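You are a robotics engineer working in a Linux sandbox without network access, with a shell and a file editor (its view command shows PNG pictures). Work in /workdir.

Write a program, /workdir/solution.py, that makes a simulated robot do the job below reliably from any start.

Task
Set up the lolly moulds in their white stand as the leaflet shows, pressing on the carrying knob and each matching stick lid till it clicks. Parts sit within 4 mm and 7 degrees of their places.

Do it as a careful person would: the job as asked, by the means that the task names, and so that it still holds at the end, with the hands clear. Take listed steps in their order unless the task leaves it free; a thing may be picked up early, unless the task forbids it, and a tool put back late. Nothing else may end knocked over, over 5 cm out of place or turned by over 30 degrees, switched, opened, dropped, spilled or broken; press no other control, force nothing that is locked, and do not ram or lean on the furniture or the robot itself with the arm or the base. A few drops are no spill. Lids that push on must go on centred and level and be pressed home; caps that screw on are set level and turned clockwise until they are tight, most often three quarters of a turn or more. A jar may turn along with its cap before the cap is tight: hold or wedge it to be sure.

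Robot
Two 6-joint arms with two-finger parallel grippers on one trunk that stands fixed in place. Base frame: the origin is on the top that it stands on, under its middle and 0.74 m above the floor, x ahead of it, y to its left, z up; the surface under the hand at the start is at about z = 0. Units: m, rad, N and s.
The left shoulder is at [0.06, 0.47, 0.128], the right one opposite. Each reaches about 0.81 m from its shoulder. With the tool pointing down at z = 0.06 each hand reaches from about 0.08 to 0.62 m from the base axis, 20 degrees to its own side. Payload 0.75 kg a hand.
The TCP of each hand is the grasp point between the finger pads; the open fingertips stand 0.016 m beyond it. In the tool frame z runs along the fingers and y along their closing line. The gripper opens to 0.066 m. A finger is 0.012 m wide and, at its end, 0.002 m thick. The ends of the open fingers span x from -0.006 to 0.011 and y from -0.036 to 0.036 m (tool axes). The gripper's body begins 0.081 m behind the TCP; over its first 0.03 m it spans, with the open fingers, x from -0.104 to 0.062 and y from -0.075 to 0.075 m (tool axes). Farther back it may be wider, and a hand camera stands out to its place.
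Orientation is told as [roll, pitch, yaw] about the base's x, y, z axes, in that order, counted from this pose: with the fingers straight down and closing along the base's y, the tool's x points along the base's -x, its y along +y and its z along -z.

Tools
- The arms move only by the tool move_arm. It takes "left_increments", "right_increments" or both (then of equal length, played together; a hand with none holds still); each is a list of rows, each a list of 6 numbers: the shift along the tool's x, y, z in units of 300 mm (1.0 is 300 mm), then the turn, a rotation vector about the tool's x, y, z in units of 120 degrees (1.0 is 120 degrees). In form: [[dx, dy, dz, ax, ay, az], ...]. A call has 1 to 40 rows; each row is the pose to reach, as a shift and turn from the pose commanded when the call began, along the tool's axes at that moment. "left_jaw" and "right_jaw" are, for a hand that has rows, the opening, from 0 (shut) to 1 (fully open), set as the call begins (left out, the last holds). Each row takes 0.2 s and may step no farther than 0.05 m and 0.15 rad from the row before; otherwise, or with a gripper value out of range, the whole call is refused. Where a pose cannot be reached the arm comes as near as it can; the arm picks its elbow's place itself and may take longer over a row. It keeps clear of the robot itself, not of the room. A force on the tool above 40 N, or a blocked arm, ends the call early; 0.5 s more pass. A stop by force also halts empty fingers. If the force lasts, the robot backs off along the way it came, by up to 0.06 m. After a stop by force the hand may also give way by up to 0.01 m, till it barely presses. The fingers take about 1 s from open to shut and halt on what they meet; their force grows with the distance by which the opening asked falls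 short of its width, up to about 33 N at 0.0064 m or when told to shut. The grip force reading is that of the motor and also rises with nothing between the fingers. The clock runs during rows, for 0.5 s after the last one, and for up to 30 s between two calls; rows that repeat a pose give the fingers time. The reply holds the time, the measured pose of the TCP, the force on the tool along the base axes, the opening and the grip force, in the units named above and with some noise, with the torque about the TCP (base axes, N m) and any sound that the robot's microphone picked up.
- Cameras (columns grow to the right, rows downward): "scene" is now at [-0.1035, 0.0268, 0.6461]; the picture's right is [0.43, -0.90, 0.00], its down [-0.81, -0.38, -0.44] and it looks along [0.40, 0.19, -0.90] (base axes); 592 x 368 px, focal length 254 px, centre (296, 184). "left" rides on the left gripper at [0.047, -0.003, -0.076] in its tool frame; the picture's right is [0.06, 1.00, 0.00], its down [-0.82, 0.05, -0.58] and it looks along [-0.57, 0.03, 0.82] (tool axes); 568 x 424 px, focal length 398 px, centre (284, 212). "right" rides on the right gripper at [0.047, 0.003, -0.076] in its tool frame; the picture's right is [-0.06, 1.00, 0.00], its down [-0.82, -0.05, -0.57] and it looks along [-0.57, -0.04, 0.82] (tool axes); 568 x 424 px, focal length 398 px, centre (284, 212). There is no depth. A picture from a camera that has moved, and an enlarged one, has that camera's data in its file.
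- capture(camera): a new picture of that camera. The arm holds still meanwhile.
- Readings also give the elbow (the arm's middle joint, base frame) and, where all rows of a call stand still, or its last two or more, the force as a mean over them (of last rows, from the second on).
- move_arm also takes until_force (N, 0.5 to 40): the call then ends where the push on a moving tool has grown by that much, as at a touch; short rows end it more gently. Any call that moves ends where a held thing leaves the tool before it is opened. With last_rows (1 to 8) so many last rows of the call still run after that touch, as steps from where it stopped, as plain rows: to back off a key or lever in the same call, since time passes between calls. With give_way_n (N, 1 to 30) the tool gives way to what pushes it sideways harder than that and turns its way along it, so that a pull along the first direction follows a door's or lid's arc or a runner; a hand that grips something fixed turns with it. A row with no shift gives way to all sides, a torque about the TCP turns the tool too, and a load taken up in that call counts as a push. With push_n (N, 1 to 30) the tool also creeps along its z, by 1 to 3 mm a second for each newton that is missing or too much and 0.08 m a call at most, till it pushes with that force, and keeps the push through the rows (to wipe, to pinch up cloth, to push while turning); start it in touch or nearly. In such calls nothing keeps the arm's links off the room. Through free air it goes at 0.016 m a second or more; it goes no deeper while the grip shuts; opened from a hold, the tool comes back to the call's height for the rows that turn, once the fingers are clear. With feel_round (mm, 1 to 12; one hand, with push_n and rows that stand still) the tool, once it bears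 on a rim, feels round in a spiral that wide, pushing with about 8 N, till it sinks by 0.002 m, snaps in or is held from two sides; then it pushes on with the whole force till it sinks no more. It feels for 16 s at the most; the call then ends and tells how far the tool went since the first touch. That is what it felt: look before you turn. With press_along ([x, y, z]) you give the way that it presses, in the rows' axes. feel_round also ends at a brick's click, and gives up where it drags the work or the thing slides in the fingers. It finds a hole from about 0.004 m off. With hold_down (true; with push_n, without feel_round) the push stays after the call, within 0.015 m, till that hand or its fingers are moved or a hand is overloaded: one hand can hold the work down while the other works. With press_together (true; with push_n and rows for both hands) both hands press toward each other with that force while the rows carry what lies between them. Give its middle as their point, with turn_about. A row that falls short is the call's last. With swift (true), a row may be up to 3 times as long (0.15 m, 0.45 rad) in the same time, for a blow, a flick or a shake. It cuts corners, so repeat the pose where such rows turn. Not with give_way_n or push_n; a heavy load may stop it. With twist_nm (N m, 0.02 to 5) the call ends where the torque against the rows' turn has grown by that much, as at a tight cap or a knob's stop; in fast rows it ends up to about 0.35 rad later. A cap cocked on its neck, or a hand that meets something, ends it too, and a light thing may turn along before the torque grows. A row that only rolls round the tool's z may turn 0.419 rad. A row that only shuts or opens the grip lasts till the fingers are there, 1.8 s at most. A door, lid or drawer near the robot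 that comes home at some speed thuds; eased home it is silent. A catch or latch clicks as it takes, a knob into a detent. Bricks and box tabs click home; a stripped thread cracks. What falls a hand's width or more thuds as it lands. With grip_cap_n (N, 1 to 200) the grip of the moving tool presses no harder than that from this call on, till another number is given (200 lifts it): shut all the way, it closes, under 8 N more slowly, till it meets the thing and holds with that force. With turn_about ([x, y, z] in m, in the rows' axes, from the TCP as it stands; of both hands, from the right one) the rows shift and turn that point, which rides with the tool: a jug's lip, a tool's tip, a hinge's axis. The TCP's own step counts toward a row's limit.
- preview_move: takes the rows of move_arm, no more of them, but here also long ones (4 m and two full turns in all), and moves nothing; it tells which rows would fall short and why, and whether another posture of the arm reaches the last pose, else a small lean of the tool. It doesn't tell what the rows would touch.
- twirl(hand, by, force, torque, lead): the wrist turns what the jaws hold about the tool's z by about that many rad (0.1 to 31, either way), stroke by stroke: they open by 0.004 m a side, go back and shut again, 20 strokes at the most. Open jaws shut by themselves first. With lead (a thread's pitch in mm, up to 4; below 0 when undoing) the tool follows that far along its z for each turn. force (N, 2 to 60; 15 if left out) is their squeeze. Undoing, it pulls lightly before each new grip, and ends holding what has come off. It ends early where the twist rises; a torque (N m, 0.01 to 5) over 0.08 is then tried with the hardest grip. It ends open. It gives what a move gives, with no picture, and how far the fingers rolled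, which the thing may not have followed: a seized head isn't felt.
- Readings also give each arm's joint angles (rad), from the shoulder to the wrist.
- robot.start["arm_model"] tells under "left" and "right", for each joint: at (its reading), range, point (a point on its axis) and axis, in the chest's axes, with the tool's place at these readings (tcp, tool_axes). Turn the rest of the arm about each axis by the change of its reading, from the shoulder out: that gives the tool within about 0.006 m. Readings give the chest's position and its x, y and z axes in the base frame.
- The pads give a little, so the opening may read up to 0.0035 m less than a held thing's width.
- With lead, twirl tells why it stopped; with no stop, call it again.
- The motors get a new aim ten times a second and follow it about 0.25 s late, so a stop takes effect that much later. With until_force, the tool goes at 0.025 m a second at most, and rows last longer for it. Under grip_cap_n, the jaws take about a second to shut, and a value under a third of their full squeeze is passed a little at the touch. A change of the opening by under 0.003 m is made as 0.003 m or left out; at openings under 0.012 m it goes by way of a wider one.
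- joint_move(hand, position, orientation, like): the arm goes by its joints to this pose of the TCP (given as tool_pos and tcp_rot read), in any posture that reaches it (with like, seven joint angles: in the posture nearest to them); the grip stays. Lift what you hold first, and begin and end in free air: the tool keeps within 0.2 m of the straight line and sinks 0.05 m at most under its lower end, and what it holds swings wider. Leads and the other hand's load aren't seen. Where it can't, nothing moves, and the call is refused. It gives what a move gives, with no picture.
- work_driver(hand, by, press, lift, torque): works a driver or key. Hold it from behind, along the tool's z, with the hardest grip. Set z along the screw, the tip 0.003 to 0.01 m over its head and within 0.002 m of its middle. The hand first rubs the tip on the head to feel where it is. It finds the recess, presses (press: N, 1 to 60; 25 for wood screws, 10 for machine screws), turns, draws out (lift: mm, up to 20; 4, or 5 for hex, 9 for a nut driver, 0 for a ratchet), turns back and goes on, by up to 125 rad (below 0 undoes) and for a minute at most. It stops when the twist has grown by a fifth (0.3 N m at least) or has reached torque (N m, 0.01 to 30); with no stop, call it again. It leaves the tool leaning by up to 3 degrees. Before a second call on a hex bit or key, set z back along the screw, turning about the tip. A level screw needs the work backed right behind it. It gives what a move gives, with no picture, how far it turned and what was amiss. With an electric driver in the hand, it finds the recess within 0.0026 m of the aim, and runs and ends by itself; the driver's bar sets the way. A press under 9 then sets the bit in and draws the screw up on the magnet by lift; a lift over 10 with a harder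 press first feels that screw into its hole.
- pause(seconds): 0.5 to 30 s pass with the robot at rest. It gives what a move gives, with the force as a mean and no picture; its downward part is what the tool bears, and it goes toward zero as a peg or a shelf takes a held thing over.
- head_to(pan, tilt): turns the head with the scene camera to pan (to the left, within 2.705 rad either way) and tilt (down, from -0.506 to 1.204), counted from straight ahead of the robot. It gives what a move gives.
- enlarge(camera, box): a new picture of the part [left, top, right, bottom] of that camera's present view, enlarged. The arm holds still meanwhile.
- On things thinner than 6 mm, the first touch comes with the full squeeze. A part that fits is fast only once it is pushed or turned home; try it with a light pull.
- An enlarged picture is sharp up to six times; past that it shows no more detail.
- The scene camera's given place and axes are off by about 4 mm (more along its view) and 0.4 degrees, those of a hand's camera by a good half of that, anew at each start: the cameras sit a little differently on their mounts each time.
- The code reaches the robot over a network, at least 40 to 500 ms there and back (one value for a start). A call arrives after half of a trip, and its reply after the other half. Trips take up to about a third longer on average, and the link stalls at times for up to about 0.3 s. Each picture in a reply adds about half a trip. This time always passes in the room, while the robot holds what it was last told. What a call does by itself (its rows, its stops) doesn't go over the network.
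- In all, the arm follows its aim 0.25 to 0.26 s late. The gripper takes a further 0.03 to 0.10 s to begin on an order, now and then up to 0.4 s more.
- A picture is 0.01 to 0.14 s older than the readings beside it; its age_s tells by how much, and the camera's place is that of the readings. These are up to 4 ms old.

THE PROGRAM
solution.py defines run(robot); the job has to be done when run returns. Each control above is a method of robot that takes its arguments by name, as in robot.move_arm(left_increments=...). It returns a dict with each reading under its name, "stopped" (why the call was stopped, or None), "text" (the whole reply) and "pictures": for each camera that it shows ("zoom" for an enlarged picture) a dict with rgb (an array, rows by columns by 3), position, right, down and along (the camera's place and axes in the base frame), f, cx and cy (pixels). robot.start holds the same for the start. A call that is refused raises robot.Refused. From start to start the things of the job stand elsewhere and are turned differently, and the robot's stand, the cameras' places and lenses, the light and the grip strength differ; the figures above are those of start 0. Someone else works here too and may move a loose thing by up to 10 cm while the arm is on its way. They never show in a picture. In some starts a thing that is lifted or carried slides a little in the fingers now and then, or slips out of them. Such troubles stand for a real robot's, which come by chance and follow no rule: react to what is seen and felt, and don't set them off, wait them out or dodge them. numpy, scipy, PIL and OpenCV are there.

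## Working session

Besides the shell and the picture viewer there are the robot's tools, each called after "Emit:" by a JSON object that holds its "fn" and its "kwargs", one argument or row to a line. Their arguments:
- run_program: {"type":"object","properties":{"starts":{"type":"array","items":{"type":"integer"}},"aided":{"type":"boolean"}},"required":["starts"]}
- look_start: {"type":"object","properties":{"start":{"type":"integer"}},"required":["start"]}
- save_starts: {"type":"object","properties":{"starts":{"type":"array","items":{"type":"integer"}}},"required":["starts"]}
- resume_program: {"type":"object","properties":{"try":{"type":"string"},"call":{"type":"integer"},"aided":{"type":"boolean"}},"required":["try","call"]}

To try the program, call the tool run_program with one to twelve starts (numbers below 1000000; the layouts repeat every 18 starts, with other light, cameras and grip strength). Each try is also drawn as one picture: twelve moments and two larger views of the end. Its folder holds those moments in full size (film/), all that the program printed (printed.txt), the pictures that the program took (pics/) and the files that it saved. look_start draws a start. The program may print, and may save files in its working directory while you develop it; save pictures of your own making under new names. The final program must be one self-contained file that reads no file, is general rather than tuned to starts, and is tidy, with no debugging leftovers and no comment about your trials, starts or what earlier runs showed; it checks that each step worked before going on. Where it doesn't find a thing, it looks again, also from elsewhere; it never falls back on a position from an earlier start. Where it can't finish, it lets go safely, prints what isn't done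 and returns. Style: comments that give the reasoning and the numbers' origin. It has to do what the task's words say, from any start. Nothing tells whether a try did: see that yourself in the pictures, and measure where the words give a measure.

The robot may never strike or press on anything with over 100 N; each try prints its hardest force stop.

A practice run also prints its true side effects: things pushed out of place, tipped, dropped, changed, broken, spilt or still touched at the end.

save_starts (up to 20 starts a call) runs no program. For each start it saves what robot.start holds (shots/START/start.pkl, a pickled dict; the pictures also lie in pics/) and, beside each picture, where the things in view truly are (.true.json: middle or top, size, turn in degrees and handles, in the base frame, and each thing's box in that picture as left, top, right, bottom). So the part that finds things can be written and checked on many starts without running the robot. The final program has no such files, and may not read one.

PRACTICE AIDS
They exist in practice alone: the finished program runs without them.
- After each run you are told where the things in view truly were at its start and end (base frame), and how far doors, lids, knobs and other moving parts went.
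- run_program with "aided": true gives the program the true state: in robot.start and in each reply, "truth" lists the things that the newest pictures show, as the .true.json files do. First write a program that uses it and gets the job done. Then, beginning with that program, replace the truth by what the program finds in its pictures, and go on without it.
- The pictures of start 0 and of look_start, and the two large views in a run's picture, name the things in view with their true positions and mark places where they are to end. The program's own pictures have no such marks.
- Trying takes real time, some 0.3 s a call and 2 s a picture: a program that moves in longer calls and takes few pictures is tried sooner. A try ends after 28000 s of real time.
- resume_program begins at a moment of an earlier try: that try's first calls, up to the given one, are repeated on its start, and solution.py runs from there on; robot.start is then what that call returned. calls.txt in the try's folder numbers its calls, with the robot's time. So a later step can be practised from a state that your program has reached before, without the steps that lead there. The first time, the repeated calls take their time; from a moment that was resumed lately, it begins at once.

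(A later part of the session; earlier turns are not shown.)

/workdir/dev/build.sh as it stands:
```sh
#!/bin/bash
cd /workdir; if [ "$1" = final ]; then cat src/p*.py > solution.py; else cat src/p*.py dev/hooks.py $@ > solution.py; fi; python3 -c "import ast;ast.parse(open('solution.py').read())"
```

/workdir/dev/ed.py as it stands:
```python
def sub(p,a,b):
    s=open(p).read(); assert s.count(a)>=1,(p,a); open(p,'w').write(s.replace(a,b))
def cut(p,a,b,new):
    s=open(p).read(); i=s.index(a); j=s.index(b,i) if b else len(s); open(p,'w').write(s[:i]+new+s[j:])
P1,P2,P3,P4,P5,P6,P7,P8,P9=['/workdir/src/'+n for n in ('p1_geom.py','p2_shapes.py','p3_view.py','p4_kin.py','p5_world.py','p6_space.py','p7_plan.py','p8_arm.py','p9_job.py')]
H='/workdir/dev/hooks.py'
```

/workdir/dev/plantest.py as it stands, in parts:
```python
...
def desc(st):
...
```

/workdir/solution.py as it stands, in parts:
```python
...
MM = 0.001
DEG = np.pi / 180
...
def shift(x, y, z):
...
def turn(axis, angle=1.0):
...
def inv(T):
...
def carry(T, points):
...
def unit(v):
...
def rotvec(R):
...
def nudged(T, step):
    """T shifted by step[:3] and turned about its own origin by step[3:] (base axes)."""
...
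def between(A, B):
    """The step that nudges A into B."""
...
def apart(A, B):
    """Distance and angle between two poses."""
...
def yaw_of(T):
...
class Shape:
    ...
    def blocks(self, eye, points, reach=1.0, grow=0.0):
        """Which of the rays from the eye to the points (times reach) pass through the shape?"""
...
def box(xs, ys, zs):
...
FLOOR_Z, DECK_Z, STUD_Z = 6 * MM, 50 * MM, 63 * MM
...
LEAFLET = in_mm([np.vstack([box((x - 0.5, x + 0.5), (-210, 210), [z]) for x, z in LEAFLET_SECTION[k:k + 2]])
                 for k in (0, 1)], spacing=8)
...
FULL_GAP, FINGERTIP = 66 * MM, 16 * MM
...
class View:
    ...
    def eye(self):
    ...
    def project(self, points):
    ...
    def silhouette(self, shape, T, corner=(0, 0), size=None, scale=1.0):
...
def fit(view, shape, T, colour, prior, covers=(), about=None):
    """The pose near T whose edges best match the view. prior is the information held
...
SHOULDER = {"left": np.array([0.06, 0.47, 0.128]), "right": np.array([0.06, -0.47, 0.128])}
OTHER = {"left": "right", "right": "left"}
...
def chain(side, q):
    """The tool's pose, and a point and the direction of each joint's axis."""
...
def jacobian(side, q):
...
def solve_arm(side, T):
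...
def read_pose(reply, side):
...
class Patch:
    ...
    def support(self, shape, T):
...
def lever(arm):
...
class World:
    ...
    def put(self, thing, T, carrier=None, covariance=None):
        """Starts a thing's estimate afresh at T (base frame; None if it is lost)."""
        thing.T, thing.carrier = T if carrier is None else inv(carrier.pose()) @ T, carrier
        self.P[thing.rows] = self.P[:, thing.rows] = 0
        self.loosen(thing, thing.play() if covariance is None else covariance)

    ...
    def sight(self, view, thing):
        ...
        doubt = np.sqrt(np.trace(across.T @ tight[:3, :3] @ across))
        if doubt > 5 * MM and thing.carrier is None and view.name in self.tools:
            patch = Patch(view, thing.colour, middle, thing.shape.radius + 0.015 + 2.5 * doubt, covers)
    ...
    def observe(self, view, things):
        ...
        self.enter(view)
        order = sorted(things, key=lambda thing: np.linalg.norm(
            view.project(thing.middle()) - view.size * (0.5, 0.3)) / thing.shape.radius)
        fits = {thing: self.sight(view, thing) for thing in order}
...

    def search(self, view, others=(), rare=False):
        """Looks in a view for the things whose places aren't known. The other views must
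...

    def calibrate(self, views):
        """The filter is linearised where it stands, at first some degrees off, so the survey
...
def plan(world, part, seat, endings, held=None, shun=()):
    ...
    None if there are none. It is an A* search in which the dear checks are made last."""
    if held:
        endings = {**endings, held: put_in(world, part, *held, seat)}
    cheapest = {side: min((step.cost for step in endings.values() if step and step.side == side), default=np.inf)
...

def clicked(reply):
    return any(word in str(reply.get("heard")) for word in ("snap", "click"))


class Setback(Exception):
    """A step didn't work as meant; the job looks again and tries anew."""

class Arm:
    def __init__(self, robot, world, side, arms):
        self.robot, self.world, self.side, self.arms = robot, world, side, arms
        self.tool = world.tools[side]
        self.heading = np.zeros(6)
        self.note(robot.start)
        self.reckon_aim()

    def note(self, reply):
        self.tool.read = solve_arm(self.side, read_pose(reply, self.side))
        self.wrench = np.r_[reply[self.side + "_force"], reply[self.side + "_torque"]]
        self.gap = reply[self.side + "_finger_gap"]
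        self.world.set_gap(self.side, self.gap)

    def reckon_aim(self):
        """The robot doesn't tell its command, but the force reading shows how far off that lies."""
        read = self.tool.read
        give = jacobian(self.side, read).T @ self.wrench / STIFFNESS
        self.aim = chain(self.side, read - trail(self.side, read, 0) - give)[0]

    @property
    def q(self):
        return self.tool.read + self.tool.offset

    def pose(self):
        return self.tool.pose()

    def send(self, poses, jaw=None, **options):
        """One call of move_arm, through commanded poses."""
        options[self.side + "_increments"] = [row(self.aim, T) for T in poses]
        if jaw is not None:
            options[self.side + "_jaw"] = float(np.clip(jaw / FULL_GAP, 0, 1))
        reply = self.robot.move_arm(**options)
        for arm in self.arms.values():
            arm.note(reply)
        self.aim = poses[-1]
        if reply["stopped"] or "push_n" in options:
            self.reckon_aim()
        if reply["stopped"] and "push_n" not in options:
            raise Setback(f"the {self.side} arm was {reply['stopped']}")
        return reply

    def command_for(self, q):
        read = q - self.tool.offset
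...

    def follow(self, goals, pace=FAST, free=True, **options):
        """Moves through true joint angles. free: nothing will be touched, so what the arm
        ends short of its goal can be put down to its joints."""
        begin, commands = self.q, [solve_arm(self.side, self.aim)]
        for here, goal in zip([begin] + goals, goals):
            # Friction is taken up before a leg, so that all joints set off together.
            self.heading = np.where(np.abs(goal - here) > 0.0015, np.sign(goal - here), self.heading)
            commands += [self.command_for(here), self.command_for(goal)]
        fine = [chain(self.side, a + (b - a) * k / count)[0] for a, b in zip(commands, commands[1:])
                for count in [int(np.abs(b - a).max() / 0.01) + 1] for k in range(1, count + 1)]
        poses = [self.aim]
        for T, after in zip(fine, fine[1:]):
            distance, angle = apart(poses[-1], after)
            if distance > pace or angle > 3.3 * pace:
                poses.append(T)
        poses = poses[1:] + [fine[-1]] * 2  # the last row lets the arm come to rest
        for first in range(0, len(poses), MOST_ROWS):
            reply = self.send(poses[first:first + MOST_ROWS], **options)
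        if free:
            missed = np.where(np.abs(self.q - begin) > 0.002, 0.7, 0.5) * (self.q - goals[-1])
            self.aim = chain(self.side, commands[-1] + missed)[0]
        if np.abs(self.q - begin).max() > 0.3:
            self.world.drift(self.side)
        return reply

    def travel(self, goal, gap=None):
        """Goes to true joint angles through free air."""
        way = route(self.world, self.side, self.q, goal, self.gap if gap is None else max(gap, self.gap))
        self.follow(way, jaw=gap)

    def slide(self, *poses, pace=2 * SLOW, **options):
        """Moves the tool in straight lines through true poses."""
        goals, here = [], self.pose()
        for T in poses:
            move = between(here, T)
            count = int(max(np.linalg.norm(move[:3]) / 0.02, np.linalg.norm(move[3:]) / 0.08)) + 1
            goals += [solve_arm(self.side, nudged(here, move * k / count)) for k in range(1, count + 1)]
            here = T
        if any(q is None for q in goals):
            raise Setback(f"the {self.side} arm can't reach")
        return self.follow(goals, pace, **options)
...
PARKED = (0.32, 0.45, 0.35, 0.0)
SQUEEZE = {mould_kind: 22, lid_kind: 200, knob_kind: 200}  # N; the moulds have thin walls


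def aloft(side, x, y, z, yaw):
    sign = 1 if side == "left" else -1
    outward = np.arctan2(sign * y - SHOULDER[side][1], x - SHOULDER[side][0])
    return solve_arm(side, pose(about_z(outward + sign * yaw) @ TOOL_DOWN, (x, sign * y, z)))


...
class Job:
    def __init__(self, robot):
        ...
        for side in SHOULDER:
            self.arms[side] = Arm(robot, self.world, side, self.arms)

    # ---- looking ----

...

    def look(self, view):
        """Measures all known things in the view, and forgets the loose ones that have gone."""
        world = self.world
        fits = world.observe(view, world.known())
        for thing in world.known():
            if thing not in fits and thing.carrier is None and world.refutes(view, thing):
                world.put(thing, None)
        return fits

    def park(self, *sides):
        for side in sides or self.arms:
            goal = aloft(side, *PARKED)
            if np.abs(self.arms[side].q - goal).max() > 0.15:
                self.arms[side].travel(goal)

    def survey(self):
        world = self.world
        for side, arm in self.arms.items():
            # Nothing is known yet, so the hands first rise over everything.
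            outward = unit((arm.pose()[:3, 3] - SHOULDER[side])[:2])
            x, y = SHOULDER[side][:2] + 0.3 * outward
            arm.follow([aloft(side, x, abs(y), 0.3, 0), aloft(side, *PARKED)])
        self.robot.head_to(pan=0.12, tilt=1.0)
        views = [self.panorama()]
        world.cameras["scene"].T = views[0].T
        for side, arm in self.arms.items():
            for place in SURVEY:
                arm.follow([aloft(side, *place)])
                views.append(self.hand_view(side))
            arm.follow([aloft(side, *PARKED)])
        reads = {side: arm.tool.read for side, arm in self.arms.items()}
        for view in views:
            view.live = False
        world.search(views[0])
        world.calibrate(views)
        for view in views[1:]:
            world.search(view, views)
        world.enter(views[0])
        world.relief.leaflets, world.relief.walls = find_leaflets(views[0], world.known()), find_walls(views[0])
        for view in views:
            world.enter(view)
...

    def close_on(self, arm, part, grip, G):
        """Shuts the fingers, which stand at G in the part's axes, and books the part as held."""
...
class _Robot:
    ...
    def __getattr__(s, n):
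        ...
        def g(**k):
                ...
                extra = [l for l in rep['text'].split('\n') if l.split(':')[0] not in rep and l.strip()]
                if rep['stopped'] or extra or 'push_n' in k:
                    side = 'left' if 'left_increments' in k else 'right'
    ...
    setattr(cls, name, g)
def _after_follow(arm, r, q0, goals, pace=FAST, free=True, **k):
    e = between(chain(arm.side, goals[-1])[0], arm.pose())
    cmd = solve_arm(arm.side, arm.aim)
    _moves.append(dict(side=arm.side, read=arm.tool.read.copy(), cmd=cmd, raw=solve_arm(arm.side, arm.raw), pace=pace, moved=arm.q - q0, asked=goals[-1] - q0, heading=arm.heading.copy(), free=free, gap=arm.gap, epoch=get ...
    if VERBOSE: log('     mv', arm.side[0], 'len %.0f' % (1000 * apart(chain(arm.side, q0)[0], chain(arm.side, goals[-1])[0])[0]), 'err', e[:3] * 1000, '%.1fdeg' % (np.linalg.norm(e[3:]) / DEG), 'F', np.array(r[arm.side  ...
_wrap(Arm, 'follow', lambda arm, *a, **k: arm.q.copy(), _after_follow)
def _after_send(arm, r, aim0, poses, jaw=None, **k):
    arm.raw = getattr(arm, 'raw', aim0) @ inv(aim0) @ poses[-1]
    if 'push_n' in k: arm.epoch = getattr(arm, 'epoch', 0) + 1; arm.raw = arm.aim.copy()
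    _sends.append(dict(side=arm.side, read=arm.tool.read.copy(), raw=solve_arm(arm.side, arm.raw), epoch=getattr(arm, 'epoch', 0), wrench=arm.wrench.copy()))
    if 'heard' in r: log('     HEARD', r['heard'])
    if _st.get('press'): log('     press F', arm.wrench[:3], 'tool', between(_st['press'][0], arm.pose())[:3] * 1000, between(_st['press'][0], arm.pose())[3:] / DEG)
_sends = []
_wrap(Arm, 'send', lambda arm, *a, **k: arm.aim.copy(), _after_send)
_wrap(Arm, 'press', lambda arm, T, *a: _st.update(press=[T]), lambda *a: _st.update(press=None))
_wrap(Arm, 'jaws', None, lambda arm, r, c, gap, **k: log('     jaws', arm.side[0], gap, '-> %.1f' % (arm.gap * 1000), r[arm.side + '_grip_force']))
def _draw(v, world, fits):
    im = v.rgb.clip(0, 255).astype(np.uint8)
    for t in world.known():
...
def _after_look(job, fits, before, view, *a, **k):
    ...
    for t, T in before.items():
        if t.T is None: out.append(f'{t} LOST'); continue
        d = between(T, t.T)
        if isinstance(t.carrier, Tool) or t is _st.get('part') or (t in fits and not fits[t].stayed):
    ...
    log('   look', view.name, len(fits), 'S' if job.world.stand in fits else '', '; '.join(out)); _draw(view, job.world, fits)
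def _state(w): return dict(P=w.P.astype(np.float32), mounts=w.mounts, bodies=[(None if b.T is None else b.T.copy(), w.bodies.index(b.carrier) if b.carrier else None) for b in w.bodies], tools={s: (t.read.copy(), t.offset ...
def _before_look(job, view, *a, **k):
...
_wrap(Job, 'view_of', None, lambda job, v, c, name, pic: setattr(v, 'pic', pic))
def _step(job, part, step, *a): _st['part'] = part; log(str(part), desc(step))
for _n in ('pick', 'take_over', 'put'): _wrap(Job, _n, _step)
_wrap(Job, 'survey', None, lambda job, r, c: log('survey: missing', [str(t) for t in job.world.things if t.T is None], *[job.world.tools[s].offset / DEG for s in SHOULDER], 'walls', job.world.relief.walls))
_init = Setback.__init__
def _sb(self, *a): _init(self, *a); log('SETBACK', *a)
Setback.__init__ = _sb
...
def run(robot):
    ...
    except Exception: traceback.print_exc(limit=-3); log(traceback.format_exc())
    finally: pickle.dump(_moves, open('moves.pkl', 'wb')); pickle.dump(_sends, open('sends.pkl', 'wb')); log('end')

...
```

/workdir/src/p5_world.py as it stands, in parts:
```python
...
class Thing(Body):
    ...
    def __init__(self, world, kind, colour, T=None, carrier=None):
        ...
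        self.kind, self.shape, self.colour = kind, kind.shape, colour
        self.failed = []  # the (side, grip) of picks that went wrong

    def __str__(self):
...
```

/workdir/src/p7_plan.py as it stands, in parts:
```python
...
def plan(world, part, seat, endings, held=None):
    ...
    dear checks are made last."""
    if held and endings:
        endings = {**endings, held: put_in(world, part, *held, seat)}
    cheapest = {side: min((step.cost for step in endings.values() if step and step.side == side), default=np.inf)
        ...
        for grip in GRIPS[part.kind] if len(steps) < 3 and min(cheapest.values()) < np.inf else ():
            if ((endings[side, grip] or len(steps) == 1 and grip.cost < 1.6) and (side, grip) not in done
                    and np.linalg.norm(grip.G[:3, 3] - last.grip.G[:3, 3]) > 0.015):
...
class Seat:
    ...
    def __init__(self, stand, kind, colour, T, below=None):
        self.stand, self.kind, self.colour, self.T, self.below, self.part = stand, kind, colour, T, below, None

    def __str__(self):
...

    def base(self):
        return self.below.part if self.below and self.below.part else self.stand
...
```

```bash
cd /workdir; cat > tmp/e.py <<'EOF'
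import sys; sys.path[:0]=['dev']
from ed import *
# ---------------- arm ----------------
sub(P8,'''def clicked(reply):
    return any(word in str(reply.get("heard")) for word in ("snap", "click"))


''','')
cut(P8,'class Arm:','    def command_for','''class Arm:
    """aim: the pose last commanded, which rows count from. heading: the way each joint last
    moved. escape: where to draw back to if the present step goes wrong."""

    def __init__(self, robot, world, side, arms):
        self.robot, self.world, self.side, self.arms = robot, world, side, arms
        self.tool, self.heading = world.tools[side], np.zeros(6)
        self.grip, self.escape, self.clicked = None, None, False
        self.note(robot.start)
        self.aim = chain(side, self.command_for(self.q))[0]

    def note(self, reply):
        self.tool.read = solve_arm(self.side, read_pose(reply, self.side))
        self.force, self.gap = np.array(reply[self.side + "_force"]), reply[self.side + "_finger_gap"]
        self.world.set_gap(self.side, self.gap)

    @property
    def q(self):
        return self.tool.read + self.tool.offset

    def pose(self):
        return self.tool.pose()

    def part(self):
        return next((thing for thing in self.world.known() if thing.carrier is self.tool), None)

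    def grips(self):
        """Is the part between the pads? They give a little, and it may sit askew."""
        return -5 * MM < self.gap - self.grip.width < 5 * MM

    def send(self, poses, jaw=None, **options):
        """One call of move_arm, through commanded poses."""
        options[self.side + "_increments"] = [row(self.aim, T) for T in poses]
        if jaw is not None:
            options[self.side + "_jaw"] = float(np.clip(jaw / FULL_GAP, 0, 1))
        try:
            reply = self.robot.move_arm(**options)
        except self.robot.Refused as refusal:
            raise Setback(f"a move of the {self.side} arm was refused: {refusal}") from refusal
        for arm in self.arms.values():
            arm.note(reply)
        self.clicked |= any(word in str(reply.get("heard")) for word in ("snap", "click"))
        self.aim = poses[-1]
        if reply["stopped"]:
            self.aim, self.heading = read_pose(reply, self.side), np.zeros(6)
            raise Setback(f"the {self.side} arm was {reply['stopped']}")

    def steer(self, commands, pace, rests=1, **options):
        """Sends rows that lead through commanded joint angles, and rows to come to rest in."""
        commands = [solve_arm(self.side, self.aim)] + commands
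        fine = [chain(self.side, a + (b - a) * k / count)[0] for a, b in zip(commands, commands[1:])
                for count in [int(np.abs(b - a).max() / 0.01) + 1] for k in range(1, count + 1)]
        poses = [self.aim]
        for T, after in zip(fine, fine[1:]):
            distance, angle = apart(poses[-1], after)
            if distance > pace or angle > 3.3 * pace:
                poses.append(T)
        poses = poses[1:] + [fine[-1]] * (1 + rests)
        for first in range(0, len(poses), MOST_ROWS):
            self.send(poses[first:first + MOST_ROWS], **options)

    def nudge(self, step):
        """Changes the joints' commands by a step; those left at zero stay stuck where they are."""
        self.heading = np.where(step != 0, np.sign(step), self.heading)
        self.steer([solve_arm(self.side, self.aim) + step], SLOW / 2, rests=0)

''')
cut(P8,'    def follow(',None,'''    def follow(self, goals, pace=FAST, free=True, **options):
        """Moves through true joint angles. free: nothing will be touched, so what the arm
        ends short of its goal can be put down to its joints."""
        begin, commands = self.q, []
        for here, goal in zip([begin] + goals, goals):
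            # Friction is taken up before a leg, so that all joints set off together.
            self.heading = np.where(np.abs(goal - here) > 0.0015, np.sign(goal - here), self.heading)
            commands += [self.command_for(here), self.command_for(goal)]
        self.steer(commands, pace, **options)
        if free:
            missed = np.where(np.abs(self.q - begin) > 0.002, 0.7, 0.5) * (self.q - goals[-1])
            self.aim = chain(self.side, commands[-1] + missed)[0]
        if np.abs(self.q - begin).max() > 0.3:
            self.world.drift(self.side)

    def travel(self, goal, gap=None):
        """Goes to true joint angles through free air."""
        if goal is None:
            raise Setback(f"the {self.side} arm can't reach")
        self.escape = None
        self.follow(route(self.world, self.side, self.q, goal, max(gap or 0, self.gap)), jaw=gap)

    def slide(self, *poses, pace=2 * SLOW, **options):
        """Moves the tool in straight lines through true poses."""
        goals, here = [], self.pose()
        for T in poses:
            move = between(here, T)
            count = int(max(np.linalg.norm(move[:3]) / 0.02, np.linalg.norm(move[3:]) / 0.08)) + 1
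            goals += [solve_arm(self.side, nudged(here, move * k / count)) for k in range(1, count + 1)]
            here = T
        if any(q is None for q in goals) or np.abs(np.diff([self.q] + goals, axis=0)).max() > 1.5:
            raise Setback(f"the {self.side} arm can't reach")
        self.follow(goals, pace, **options)

    def motions(self, point):
        """How each joint shifts and turns a point of the tool (tool axes)."""
        return lever(self.pose()[:3, :3] @ point) @ jacobian(self.side, self.q)

    def settle(self, T, point=(0, 0, 0), axis=None, within=1.0 * MM):
        """Brings a point (tool axes) onto the line along 'axis' through its place at pose T. The
        last of the error is left to the wrist. It sticks and slips by about 1 mm at the
        fingers, so each nudge is a fresh draw, and the demand eases as they go on."""
        axis = T[:3, 2] if axis is None else axis
        across = np.eye(3) - np.outer(axis, axis)
        for attempt in range(9):
            miss, twist = carry(T, point) - carry(self.pose(), point), between(self.pose(), T)[3:]
            if attempt < 4 and (np.linalg.norm(miss) > 3.5 * MM or np.linalg.norm(twist) > 1.5 * DEG):
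                self.slide(T, pace=SLOW)
            elif np.linalg.norm(across @ miss) > within * (1 + attempt / 8):
                J = self.motions(point)[:, 3:]
                # A degree of tilt counts as much as half a millimetre.
                step = np.linalg.lstsq(np.vstack([across @ J[:3], 0.03 * J[3:]]),
                                       np.r_[across @ miss, 0.03 * twist], rcond=None)[0]
                self.nudge(np.r_[0, 0, 0, 0.8 * step.clip(-0.03, 0.03)])
            else:
                break

    def sink(self, point, level):
        """Lowers a point of the tool to a level by the shoulder alone, so that no other joint
        slips. False if it lands on something first: the shoulder then lags its command."""
        rate, begin, lead = self.motions(point)[2, 1], carry(self.pose(), point)[2], 0.0
        slack = 2 * np.abs(trail(self.side, self.q, 1) - trail(self.side, self.q, 0))[1] * (self.heading[1] < 0)
        while (height := carry(self.pose(), point)[2]) > level:
            if lead - (begin - height) > 4 * MM:
                return False
            step = max(height - level + 0.7 * MM, 2 * MM)
            self.nudge((slack - step / rate) * np.eye(6)[1])
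            lead, slack = lead + step, 0.0
        return True

    def jaws(self, gap, **options):
        self.send([self.aim] * 2, jaw=gap, **options)

    def press(self, T, point):
        """Pushes straight down at a point of the tool, harder and harder till it clicks, and
        keeps the tool turned as in T. A command that merely lay lower would bend the wrist, so
        each joint gets the lead that its share of the force needs. The robot stops at 40 N."""
        self.heading[:], righting = 0, np.zeros(3)
        for force in range(10, 47, 4):
            if self.clicked or np.linalg.norm(self.force) > 33:
                break
            J, twist = self.motions(point), between(self.pose(), T)[3:]
            righting += 0.4 * twist
            self.steer([self.command_for(self.q) - J[2] * force / STIFFNESS
                        + np.linalg.solve(J, np.r_[0, 0, 0, righting + twist / 2])], SLOW, rests=2)

    def relax(self):
        """Takes all load off the tool, leaving it where it is."""
        self.heading[:] = 0
        self.steer([self.command_for(self.q)], SLOW)
''')
# ---------------- world ----------------
sub(P5,"if doubt > 5 * MM and thing.carrier is None and view.name in self.tools:","if doubt > 5 * MM and thing.carrier is None and (view.live or view.name in self.tools):")
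sub(P5,'''        order = sorted(things, key=lambda thing: np.linalg.norm(
            view.project(thing.middle()) - view.size * (0.5, 0.3)) / thing.shape.radius)''','''        order = sorted(things, key=lambda thing: (thing.seated(), np.linalg.norm(
            view.project(thing.middle()) - view.size * (0.5, 0.3)) / thing.shape.radius))''')
sub(P5,'''        thing.T, thing.carrier = T if carrier is None else inv(carrier.pose()) @ T, carrier
''','''        thing.former = thing.pose() if thing.placed() else thing.former
        thing.T, thing.carrier = T if carrier is None else inv(carrier.pose()) @ T, carrier
''')
sub(P5,'''        self.failed = []  # the (side, grip) of picks that went wrong
''','''        self.former = None  # its last known pose
        self.failed = []    # the (side, grip) of picks that went wrong
''')
cut(P5,'    def search(self, view','    def calibrate','''    def regain(self, view, thing):
        """Seeks a held part that has slid or swung between the pads, in its own hand's view."""
        scale, tool = 0.25, thing.carrier.pose()
        size = (view.size * scale).astype(int)
        covers = self.covers(view, thing, thing.middle())
        own = cv2.resize(view.colour(thing.colour), size, interpolation=cv2.INTER_AREA)
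        hiding = [other for other in covers if other.colour in (thing.colour, "black")]
        vote = (2 * own - 1) * (1 - covered(view, hiding, size=size, scale=scale))
        trials = [tool @ shift(x, 0, z) @ turn(Y, swing * DEG) @ thing.T @ turn(Z, roll * DEG)
                  for x, z in box((-8, 0, 8), (-14, -7, 0, 7, 14), [0])[:, :2] * MM for swing in range(-48, 49, 8)
                  for roll in ((0, -24, 24) if thing.kind is lid_kind else (0,))]
        trials.sort(key=lambda T: -(vote * view.silhouette(thing.shape, T, size=size, scale=scale)).sum())
        axes = np.kron(np.eye(2), tool[:3, :3])
        prior = np.linalg.inv(axes @ thing.play() @ axes.T + variance(1 * MM, 1 * DEG))
        fits = [fit(view, thing.shape, T, thing.colour, prior, covers) for T in [thing.pose()] + trials[:6]]
        best = max(fits, key=lambda found: found.share)
        if best.share > max(0.6, fits[0].share + 0.12) and best.seen > 0.04:
            self.put(thing, best.T, thing.carrier)
            return self.sight(view, thing)
        return None

    def search(self, view, others=(), rare=False):
        """Looks in a view for the things whose places aren't known. The other views must
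        not refute a find; that rules out the pictures of parts on the leaflet."""
        self.enter(view)
        for (kind, colour), alike in itertools.groupby(self.things, lambda t: (t.kind, t.colour)):
            lost = [thing for thing in alike if thing.T is None]
            if not lost:
                continue
            finds, thing, prior = [], lost[0], np.linalg.inv(lost[0].play())
            rests = kind.rests + (kind.rare_rests if rare else [])
            for _, T in candidates(view, kind.shape, rests, colour, self.covers(view))[:10]:
                if thing is self.stand and thing.former is not None and T[:3, 0] @ thing.former[:3, 0] < 0:
                    T = T @ turn(Z, np.pi)
                thing.T = T  # for the moment, so that what it carries counts as cover
                found = fit(view, kind.shape, T, colour, prior, self.covers(view, thing, thing.middle()))
                shown, own, mat, around = self.support(view, thing, found.T)
                thing.T = None
                if (found.share > 0.55 and shown > 0.4 and own > 0.6 * shown and mat < 0.12 * shown
                        and around < (0.18 if kind is knob_kind else 0.4)):
                    finds.append(found)
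            for found in sorted(finds, key=lambda f: -f.share * f.seen):
                if lost and self.plausible(lost[0], found.T, view, others):
                    self.put(lost.pop(0), found.T)

    def plausible(self, thing, T, view, others):
        inner = carry(T, np.array([corners.mean(0) for corners in thing.shape.corners]))
        if any(other.shape.distance(carry(inv(other.pose()), inner)).min() < 1 * MM
               for other in self.known() if other is not self.holder):
            return False
        if any(LEAFLET.blocks(carry(inv(L), view.eye), carry(inv(L), inner)).all() for L in self.relief.leaflets):
            return False
        against = False
        for other in others:
            self.enter(other)
            shown, own, mat, _ = self.support(other, thing, T)
            against |= mat > 0.15 and mat > 0.4 * shown
        self.enter(view)
        return not against

''')
# ---------------- job ----------------
sub(P9,'''SQUEEZE = {mould_kind: 22, lid_kind: 200, knob_kind: 200}  # N; the moulds have thin walls
''','''SQUEEZE = {mould_kind: 22, lid_kind: 200, knob_kind: 200}  # N; the moulds have thin walls

# How far above its seat a part meets the rim of its opening: the stud, the deck, the mould.
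ENTRY = {knob_kind: STUD_Z - DECK_Z, mould_kind: DECK_Z - FLOOR_Z, lid_kind: 7 * MM}
# Where a part is aimed, try by try, in case the pictures are off: at the opening, then round it.
AIMS = [(0, 0)] * 3 + [(r * np.cos(a), r * np.sin(a)) for r in (1.2 * MM, 2.2 * MM) for a in np.arange(5) * 0.8 * np.pi]
MOST_SETBACKS, MOST_CARRIES = 40, 5
''')
cut(P9,'    def look(self, view):','    def park(','''    def look(self, view):
        """Measures all known things in the view, and forgets the loose ones that have gone."""
        world = self.world
        fits = world.observe(view, world.known())
        held = self.arms[view.name].part() if view.name in self.arms else None
        if held and (held not in fits or fits[held].share < 0.65) and (found := world.regain(view, held)):
            fits[held] = found
        for thing in world.known():
            if thing not in fits and thing.carrier is None and world.refutes(view, thing):
                world.put(thing, None)
        return fits

    def confirm(self, arm, thing):
        """Makes sure that a thing is still where the hand is about to go."""
        def seen(fits):
            return any(other is thing or other.carrier is thing for other in fits)

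        if not seen(self.look(self.hand_view(arm.side))):
            if not (thing.placed() and seen(self.look(self.close_up(thing.middle())))):
                if thing.carrier is None:
                    self.world.put(thing, None)
                raise Setback(f"the {thing} isn't where it was")

    def lost(self):
        return [thing for thing in self.world.things if thing.T is None]

    def scan(self, view):
        self.look(view)
        self.world.search(view, rare=True)

    def find_lost(self):
        """Looks for what is lost: by the head, with the hands out of its way, then by the hands'
        cameras, first where it was and then all over the top."""
        self.scan(self.panorama())
        if self.lost():
            self.park()
            self.scan(self.panorama())
        for thing in self.lost():
            place = np.r_[thing.former[:2, 3], 0] if thing.former is not None else np.array([0.3, 0, 0])
            for side in sorted(self.arms, key=lambda side: np.linalg.norm(place - SHOULDER[side])):
                near = [next(vantages(self.world, side, place, 0.33, yaw), None) for yaw in (0, 1.5, -1.5)]
                for q in near + [aloft(side, *spot) for spot in SURVEY]:
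                    if thing.T is None and q is not None:
                        self.arms[side].travel(q)
                        self.scan(self.hand_view(side))
                self.park(side)

''')
cut(P9,'    def close_on(',None,'''    def close_in(self, arm, part, G):
        """Brings the open fingers round the part, to G in its axes, looking again on the way."""
        arm.escape = arm.pose()
        arm.slide(back(part.pose() @ G, 0.033))
        self.look(self.hand_view(arm.side))
        if not part.placed():
            raise Setback(f"the {part} has gone")
        arm.settle(back(part.pose() @ G, 0.031), within=1.2 * MM)
        arm.slide(part.pose() @ G, pace=SLOW)
        arm.settle(part.pose() @ G, within=1.5 * MM)

    def shut(self, arm, part, grip):
        arm.grip = grip
        arm.jaws(0, grip_cap_n=SQUEEZE[part.kind])
        if not arm.grips():
            raise Setback(f"the fingers shut to {arm.gap / MM:.0f} mm on the {part}")

    def close_on(self, arm, part, grip, G):
        """Shuts the fingers, which stand at G in the part's axes, and books the part as held."""
        self.shut(arm, part, grip)
        # The pads centre the part and turn its faces square to them.
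        held = inv(arm.pose()) @ part.pose() @ G
        held = pose(turn(np.cross(held[:3, 1], Y))[:3, :3] @ held[:3, :3], held[:3, 3] * (1, 0, 1)) @ inv(grip.G)
        L = lever(held[:3, 3])
        doubt = variance((1.5 * MM, 0.3 * MM, 1.5 * MM), (1 * DEG, 2.5 * DEG, 1.5 * DEG))
        self.world.put(part, arm.pose() @ held, arm.tool, L @ doubt @ L.T)

    def check_hold(self, arm):
        if not arm.grips():
            raise Setback(f"the {arm.part()} has slipped from the {arm.side} hand")
        return self.look(self.hand_view(arm.side))

    def let_go(self, arm):
        arm.escape = back(arm.pose(), 0.06)
        arm.jaws(arm.grip.gap(14 * MM))
        arm.grip = None
        arm.slide(arm.escape)
        arm.escape = None

    def pick(self, part, step):
        arm, planned = self.arms[step.side], part.pose()
        self.park(OTHER[step.side])
        arm.travel(reach(arm.side, back(planned @ step.G, step.far)), step.gap)
        part.failed.append((step.side, step.grip))  # till it has worked
        self.confirm(arm, part)
        distance, angle = apart(planned @ step.G, part.pose() @ step.G)
        if distance > 8 * MM or angle > 8 * DEG and part.kind is not knob_kind:
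            raise Setback(f"the {part} has been moved")
        self.close_in(arm, part, step.G)
        self.close_on(arm, part, step.grip, step.G)
        moved = arm.pose() @ inv(planned @ step.G)
        arm.slide(*[moved @ T for T in step.out], free=False)
        arm.escape = None
        self.check_hold(arm)
        part.failed.pop()

    def take_over(self, part, step):
        taker, giver = self.arms[step.side], self.arms[OTHER[step.side]]
        self.park(taker.side)
        giver.travel(reach(giver.side, step.place @ inv(part.T)))
        self.check_hold(giver)
        taker.travel(solve_arm(taker.side, back(part.pose() @ step.turned.G, HAND_BACK)), step.grip.gap())
        self.look(self.hand_view(taker.side))
        self.close_in(taker, part, step.turned.G)
        self.close_on(taker, part, step.grip, step.turned.G)
        taker.escape, giver.escape = None, back(giver.pose(), HAND_BACK)
        giver.jaws(giver.grip.gap())
        giver.grip = None
        giver.slide(giver.escape)
        giver.escape = None
        self.check_hold(taker)
        self.look(self.hand_view(giver.side))

    def lay(self, arm):
        """Lays the held part on a free spot."""
        part = arm.part()
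        T = laying(self.world, part, arm.side)
        if T is None:
            raise Stuck(f"no room to lay the {part} down")
        self.park(OTHER[arm.side])
        arm.travel(reach(arm.side, back(T, LOOK_BACKS[1])))
        arm.escape = arm.pose()
        arm.slide(T, pace=SLOW, free=False)
        self.world.put(part, None)  # it may topple or roll, so it is sought afresh
        part.failed = []
        self.let_go(arm)

    def put(self, part, step, seat):
        arm, world, entry = self.arms[step.side], self.world, ENTRY[part.kind]

        def above(height, aim=(0, 0)):
            """The tool pose that holds the part upright over its seat."""
            S = seat.pose()
            return shift(*(S[:3, 3] + (*aim, height))) @ turn(Z, yaw_of(S)) @ step.spin @ inv(part.T)

        def height():
            return part.pose()[2, 3] - seat.pose()[2, 3]

        def look_closely():
            self.check_hold(arm)
            if world.stand.placed():
                self.look(self.close_up(part.pose()[:3, 3] + (0, 0, 0.01)))
            if not world.stand.placed():
                raise Setback("the stand has gone")

        self.park(OTHER[step.side])
        hover = solve_arm(arm.side, above(HOVER[part.kind]))
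        arm.travel(None if hover is None else raised(arm.side, hover))
        self.confirm(arm, world.stand)
        arm.travel(solve_arm(arm.side, above(HOVER[part.kind])))
        look_closely()
        arm.escape, arm.clicked = above(HOVER[part.kind]), False
        arm.settle(above(HOVER[part.kind]), part.T[:3, 3], Z, within=2.5 * MM)
        for aim in AIMS:
            arm.slide(above(entry + 5 * MM, aim), pace=SLOW)
            look_closely()
            # The shoulder will lower the part on an arc, which has to pass through the opening.
            arc = unit(arm.motions(part.T[:3, 3])[:3, 1])
            arm.settle(shift(*(arc * 5 * MM / arc[2])) @ above(entry, aim), part.T[:3, 3], arc, within=0.55 * MM)
            if arm.sink(part.T[:3, 3], seat.pose()[2, 3] + entry - 3.5 * MM):
                break
            world.loosen(part, part.play() / 25)
            look_closely()
            arm.slide(above(entry + 11 * MM), pace=SLOW, free=False)
        else:
            raise Setback(f"the {part} doesn't find its opening")

        # From here on the opening guides the part, and the stand gives way to it.
        offset = (part.pose() - seat.pose())[:2, 3]
        world.loosen(world.stand, variance((1.5 * MM, 1.5 * MM, 0), (0, 0, 1 * DEG)))
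        arm.slide(above(step.short + (part.kind is mould_kind) * 1.5 * MM, offset), pace=SLOW, free=False)
        if part.kind is not mould_kind:
            arm.press(above(0), part.T[:3, 3])
            arm.relax()
            if not arm.clicked:
                raise Setback(f"the {part} doesn't click")
        else:
            world.loosen(part, part.play() / 25)
            look_closely()
            if height() > step.short + 8 * MM:
                raise Setback(f"the {part} is stuck in its slot")
        snug = variance(0.7 * MM, 1.5 * DEG if part.kind is mould_kind else 0.7 * DEG)
        world.put(part, seat.pose() @ step.spin, seat.base(), snug)
        seat.part = part
        self.let_go(arm)
        self.look(self.hand_view(arm.side))

    def carry_stand(self, step):
        arm, stand, knob = self.arms[step.side], self.world.stand, self.world.knob
        self.carries += 1
        self.park(OTHER[step.side])
        arm.travel(reach(arm.side, back(knob.pose() @ step.G, LOOK_BACKS[1])), step.gap)
        self.confirm(arm, stand)
        self.close_in(arm, knob, step.G)
        self.shut(arm, knob, step.grip)
        T, arm.escape = arm.pose(), None
        try:
            arm.slide(shift(0, 0, 8 * MM) @ T, shift(*step.move + (0, 0, 8 * MM)) @ T, shift(*step.move) @ T,
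                      pace=SLOW, free=False)
        finally:
            stand.T = shift(*(arm.pose() - T)[:2, 3], 0) @ stand.T
            self.world.loosen(stand, stand.play())
            self.let_go(arm)
        self.confirm(arm, stand)

    # ---- deciding ----

    def open_seats(self):
        return [seat for seats in self.steps for seat in seats if seat.part is None]

    def make_room(self, worth, wanted=()):
        """Carries the stand aside if that gains enough; True if it did."""
        if self.world.knob.seated() and self.carries < MOST_CARRIES:
            for gain, move in better_places(self.world, self.open_seats(), wanted)[:25]:
                if gain > worth and (step := carrying(self.world, move)):
                    self.carry_stand(step)
                    return True
        return False

    def take(self, seats):
        """Picks up a part for one of the seats or, if none can go in yet, clears the way."""
        world = self.world
        if self.make_room(1.5):
            return
        loose, wanted, awkward = [thing for thing in world.known() if thing.loose()], [], []
        for seat in seats:
            parts = [part for part in loose if seat.suits(part)]
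            seat.endings = endings_for(world, parts[0], seat.pose()) if parts else {}
            if not any(seat.endings.values()):
                wanted += [world.stand] * bool(parts)
                continue
            wanted += parts
            plans = [(sum(step.cost for step in steps), steps, part) for part in parts
                     if (steps := plan(world, part, seat.pose(), seat.endings))]
            for _, steps, part in sorted(plans, key=lambda option: option[0]):
                if steps[-1].action == "put":
                    return self.pick(part, steps[0])
                awkward.append((part, steps[0]))
        if not wanted:
            raise Setback(f"no {seats[0]} is to be seen")
        if awkward:
            return self.pick(*awkward[0])
        if self.make_room(-1.0, wanted):
            return
        distances = {thing: min(other.shape.distance(carry(inv(other.pose()), thing.kind.skin)).min() for other in wanted)
                     for thing in loose if thing not in wanted}
        for thing in sorted(distances, key=distances.get):
            if distances[thing] < 0.08 and (steps := plan(world, thing, None, {})):
                self.pick(thing, steps[0])
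                return self.lay(self.arms[steps[0].side])
        raise Stuck(f"the hands find no way to the {wanted[0]}")

    def pass_on(self, arm, seats):
        """Takes the held part one step nearer to its seat."""
        part = arm.part()
        seat = next((seat for seat in seats if seat.suits(part)), None)
        if seat is None or seat.tries >= 3:  # a new grip may do what this one couldn't
            if seat:
                seat.tries = 0
            return self.lay(arm)
        held = arm.side, Grip(inv(part.T), arm.grip.width, final=arm.grip.final)
        step = plan(self.world, part, seat.pose(), seat.endings, held)[1]
        if step.action == "put":
            seat.tries += 1
            self.put(part, step, seat)
        elif step.action == "take":
            self.take_over(part, step)
        else:
            self.lay(arm)

    def recover(self):
        """Finds out what the hands still hold, and draws them back the way they came."""
        for arm in self.arms.values():
            if arm.part():
                arm.jaws(0)
                if not arm.grips():
                    self.world.put(arm.part(), None)
            if arm.grip and not arm.part():
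                arm.jaws(max(arm.grip.gap(14 * MM), min(arm.gap + 8 * MM, FULL_GAP)))
                arm.grip = None
        for arm in sorted(self.arms.values(), key=lambda arm: arm.part() is not None):
            escape, arm.escape = arm.escape, None
            if escape is not None:
                arm.slide(escape, free=False)
            if arm.part():
                self.check_hold(arm)

    def advance(self):
        holding = [arm for arm in self.arms.values() if arm.part()]
        if not holding or not self.world.stand.placed():
            self.find_lost()
        if not self.world.stand.placed():
            raise Setback("the stand isn't to be seen")
        self.steps = self.steps or leaflet_steps(self.world.stand)
        seats = next(filter(None, ([seat for seat in seats if seat.part is None] for seats in self.steps)))
        if holding:
            self.pass_on(holding[0], seats)
        else:
            self.take(seats)

    def work(self):
        self.survey()
        setbacks, upset = 0, False
        while not self.steps or self.open_seats():
            try:
                if upset:
                    self.recover()
                upset = False
                self.advance()
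            except Setback as why:
                setbacks, upset = setbacks + 1, True
                if setbacks > MOST_SETBACKS:
                    raise Stuck(why) from why
        self.park()


def run(robot):
    try:
        Job(robot).work()
    except (Stuck, Setback) as why:
        print("Not done:", why)
''')
sub(P9,'''            self.arms[side] = Arm(robot, self.world, side, self.arms)
''','''            self.arms[side] = Arm(robot, self.world, side, self.arms)
        self.steps, self.carries = [], 0
''')
sub(P7,'''        self.stand, self.kind, self.colour, self.T, self.below, self.part = stand, kind, colour, T, below, None
''','''        self.stand, self.kind, self.colour, self.T, self.below = stand, kind, colour, T, below
        self.part, self.endings, self.tries = None, {}, 0
''')
sub(P7,'''    def base(self):''','''    def suits(self, part):
        return (part.kind, part.colour) == (self.kind, self.colour)

    def base(self):''')
sub(P7,"if ((endings[side, grip] or len(steps) == 1","if ((endings.get((side, grip)) or len(steps) == 1")
sub(P7,"    if held and endings:\n","    if held:\n")
# ---------------- hooks ----------------
cut(H,'def _after_follow','def _draw','''def _after_follow(arm, r, q0, goals, pace=FAST, free=True, **k):
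    e = between(chain(arm.side, goals[-1])[0], arm.pose())
    if VERBOSE: log('     mv', arm.side[0], 'len %.0f' % (1000 * apart(chain(arm.side, q0)[0], chain(arm.side, goals[-1])[0])[0]), 'err', e[:3] * 1000, '%.1fdeg' % (np.linalg.norm(e[3:]) / DEG), 'F', arm.force)
_wrap(Arm, 'follow', lambda arm, *a, **k: arm.q.copy(), _after_follow)
def _rel(arm):
    part, seat = arm.part(), _st.get('seat')
    if part is None or seat is None: return ''
    S = seat.pose(); d = inv(S) @ part.pose()
    return f'at {d[:3,3]*1000} tilt {rotvec(d @ turn(Z, -yaw_of(d)))[:2]/DEG} yaw {((yaw_of(d)/DEG+90)%180-90):.1f}'
def _after_send(arm, r, c, poses, jaw=None, **k):
    if _st.get('press'): log('     press F', arm.force, _rel(arm), 'CLICK' if arm.clicked else '')
_wrap(Arm, 'send', None, _after_send)
_wrap(Arm, 'press', lambda arm, T, *a: (log('     before press', arm.force, _rel(arm), arm.clicked), _st.update(press=[T])), lambda *a: _st.update(press=None))
_wrap(Arm, 'sink', lambda arm, *a: _rel(arm), lambda arm, r, c, *a: log('   SINK', r, c, '->', _rel(arm), 'F', arm.force))
_wrap(Arm, 'jaws', None, lambda arm, r, c, gap, **k: log('     jaws', arm.side[0], gap, '-> %.1f' % (arm.gap * 1000)))
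_wrap(World, 'regain', lambda w, v, t: t.T.copy(), lambda w, r, c, v, t: log('   regain', t, r and '%.2f' % r.share, between(c, t.T)[:3] * 1000, between(c, t.T)[3:] / DEG))
_wrap(World, 'search', lambda w, *a, **k: [t for t in w.things if t.T is None], lambda w, r, c, v, *a, **k: c and v.live and log('   search', v.name, [(str(t), t.T is not None and (t.middle() * 1000).round()) for t in c]))
''')
sub(H,"def _step(job, part, step, *a): _st['part'] = part; log(str(part), desc(step))","def _step(job, part, step, *a): _st['part'] = part; _st['seat'] = a[0] if a else None; log(str(part), desc(step), (part.middle() * 1000).round())\n_wrap(Job, 'lay', lambda job, arm: log('LAY', arm.part()))\n_wrap(Job, 'carry_stand', lambda job, st: log('CARRY', desc(st), st.move))")
sub(H,"def _sb(self, *a): _init(self, *a); log('SETBACK', *a)","def _sb(self, *a): _init(self, *a); _st['press'] = None; log('SETBACK', *a)")
sub(H,"finally: pickle.dump(_moves, open('moves.pkl', 'wb')); pickle.dump(_sends, open('sends.pkl', 'wb')); log('end')","finally: log('end')")
sub(H,"if rep['stopped'] or extra or 'push_n' in k:","if rep['stopped'] or extra or 'heard' in rep:")
sub(H,"if t.T is None: out.append(f'{t} LOST'); continue","if t.T is None: out.append(f'{t} LOST'); continue\n        if not t.placed(): continue")
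sub(H,"tools={s: (t.read.copy(), t.offset.copy()) for s, t in w.tools.items()})","tools={s: (t.read.copy(), t.offset.copy()) for s, t in w.tools.items()}, leaflets=w.relief.leaflets)")
sub(H,"_wrap(Job, 'survey', None, lambda job, r, c: log(","_wrap(Job, 'survey', None, lambda job, r, c: pickle.dump(dict(world=_state(job.world), carved=job.world.relief.carved, leaflets=job.world.relief.leaflets, walls=job.world.relief.walls), open('survey.pkl', 'wb')))\n_wrap(Job, 'survey', None, lambda job, r, c: log(")
EOF
python3 tmp/e.py; dev/build.sh; python3 -m pyflakes solution.py 2>/dev/null | head
```

```text
(no output)
```

Emit:
{"fn": "run_program", "kwargs": {
  "starts": [5,16]
}}

```text
start 5: the program ran to its end; ended at 1053 s after 948 calls; force stops 0; side effects: none; picture: runs/015_start5/film.png
truly, at the start (base frame, m): lolly stand middle [0.375, 0.169, 0.032], turned 152.0 degrees; pink lolly mould middle [0.574, 0.428, 0.043], turned -10.0 degrees; yellow lolly mould middle [0.395, 0.43, 0.043], turned 71.0 degrees; teal lolly mould middle [0.398, 0.336, 0.043], turned 28.0 degrees; teal lolly mould middle [0.236, 0.414, 0.043], turned -58.0 degrees; yellow lolly mould middle [0.224, 0.259, 0.043], turned 86.0 degrees; pink lolly mould middle [0.324, 0.346, 0.043], turned 105.0 degrees; pink stick lid middle [0.33, -0.105, 0.017], turned -89.0 degrees; yellow stick lid middle [0.146, 0.038, 0.017], turned 148.0 degrees; teal stick lid middle [0.428, -0.177, 0.017], turned 122.0 degrees; teal stick lid middle [0.48, -0.112, 0.017], turned 39.0 degrees; yellow stick lid middle [0.174, -0.083, 0.017], turned 65.0 degrees; pink stick lid middle [0.312, -0.205, 0.017], turned 83.0 degrees; carrying knob middle [0.259, -0.112, 0.014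], turned -28.0 degrees; drying holder middle [0.35, -0.038, 0.035], turned -91.0 degrees; guide post middle [0.413, -0.288, 0.099], turned -90.0 degrees
truly, at the end (base frame, m): lolly stand middle [0.375, 0.164, 0.032], turned 152.0 degrees; pink lolly mould middle [0.438, 0.179, 0.049], turned -28.0 degrees; yellow lolly mould middle [0.355, 0.126, 0.049], turned 153.0 degrees; teal lolly mould middle [0.4, 0.103, 0.049], turned -27.0 degrees; teal lolly mould middle [0.35, 0.224, 0.049], turned 152.0 degrees; yellow lolly mould middle [0.395, 0.203, 0.049], turned -27.0 degrees; pink lolly mould middle [0.311, 0.149, 0.049], turned -28.0 degrees; pink stick lid middle [0.438, 0.179, 0.085], turned -27.0 degrees; yellow stick lid middle [0.355, 0.126, 0.085], turned -26.0 degrees; teal stick lid middle [0.4, 0.103, 0.085], turned -26.0 degrees; teal stick lid middle [0.35, 0.224, 0.085], turned -27.0 degrees; yellow stick lid middle [0.395, 0.203, 0.085], turned 155.0 degrees; pink stick lid middle [0.311, 0.149, 0.085], turned -28.0 degrees; carrying knob middle [0.375, 0.164, 0.102], turned 106.0 degrees; guide post middle [0.413, -0.352, 0.099], turned -90.0 degrees; guide post middle [0.413, -0.288, 0.099], turned -90.0 degrees

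start 16: the program ran to its end; ended at 1035 s after 916 calls; force stops 0; side effects: none; picture: runs/015_start16/film.png
truly, at the start (base frame, m): lolly stand middle [0.418, 0.089, 0.032], turned -172.0 degrees; pink lolly mould middle [0.277, 0.329, 0.043], turned 122.0 degrees; yellow lolly mould middle [0.109, 0.133, 0.043], turned 12.0 degrees; teal lolly mould middle [0.601, 0.327, 0.043], turned -132.0 degrees; teal lolly mould middle [0.433, 0.288, 0.043], turned 121.0 degrees; yellow lolly mould middle [0.486, 0.222, 0.043], turned -172.0 degrees; pink lolly mould middle [0.186, 0.056, 0.043], turned -87.0 degrees; pink stick lid middle [0.223, 0.165, 0.017], turned -169.0 degrees; yellow stick lid middle [0.405, -0.234, 0.017], turned -113.0 degrees; teal stick lid middle [0.238, -0.018, 0.017], turned 1.0 degrees; teal stick lid middle [0.48, -0.061, 0.017], turned 65.0 degrees; yellow stick lid middle [0.405, -0.03, 0.016], turned 91.0 degrees; pink stick lid middle [0.264, -0.234, 0.017], turned -142.0 degrees; carrying knob middle [0.092, -0.081, 0.014], turned -103.0 degrees; drying holder middle [0.358, -0.12, 0.035], turned -90.0 degrees; guide post middle [0.413, -0.388, 0.099], turned -90.0 degrees
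truly, at the end (base frame, m): lolly stand middle [0.359, 0.149, 0.032], turned -172.0 degrees; pink lolly mould middle [0.315, 0.1, 0.049], turned -172.0 degrees; yellow lolly mould middle [0.365, 0.107, 0.049], turned 8.0 degrees; teal lolly mould middle [0.302, 0.185, 0.049], turned -172.0 degrees; teal lolly mould middle [0.414, 0.114, 0.049], turned 8.0 degrees; yellow lolly mould middle [0.352, 0.192, 0.049], turned 9.0 degrees; pink lolly mould middle [0.403, 0.198, 0.049], turned 8.0 degrees; pink stick lid middle [0.403, 0.198, 0.085], turned 8.0 degrees; yellow stick lid middle [0.365, 0.107, 0.085], turned 8.0 degrees; teal stick lid middle [0.414, 0.114, 0.085], turned 9.0 degrees; teal stick lid middle [0.302, 0.185, 0.085], turned 9.0 degrees; yellow stick lid middle [0.352, 0.192, 0.085], turned 10.0 degrees; pink stick lid middle [0.315, 0.1, 0.085], turned 8.0 degrees; carrying knob middle [0.359, 0.149, 0.102], turned 129.0 degrees; guide post middle [0.413, -0.452, 0.099], turned -90.0 degrees; guide post middle [0.413, -0.388, 0.099], turned -90.0 degrees
```

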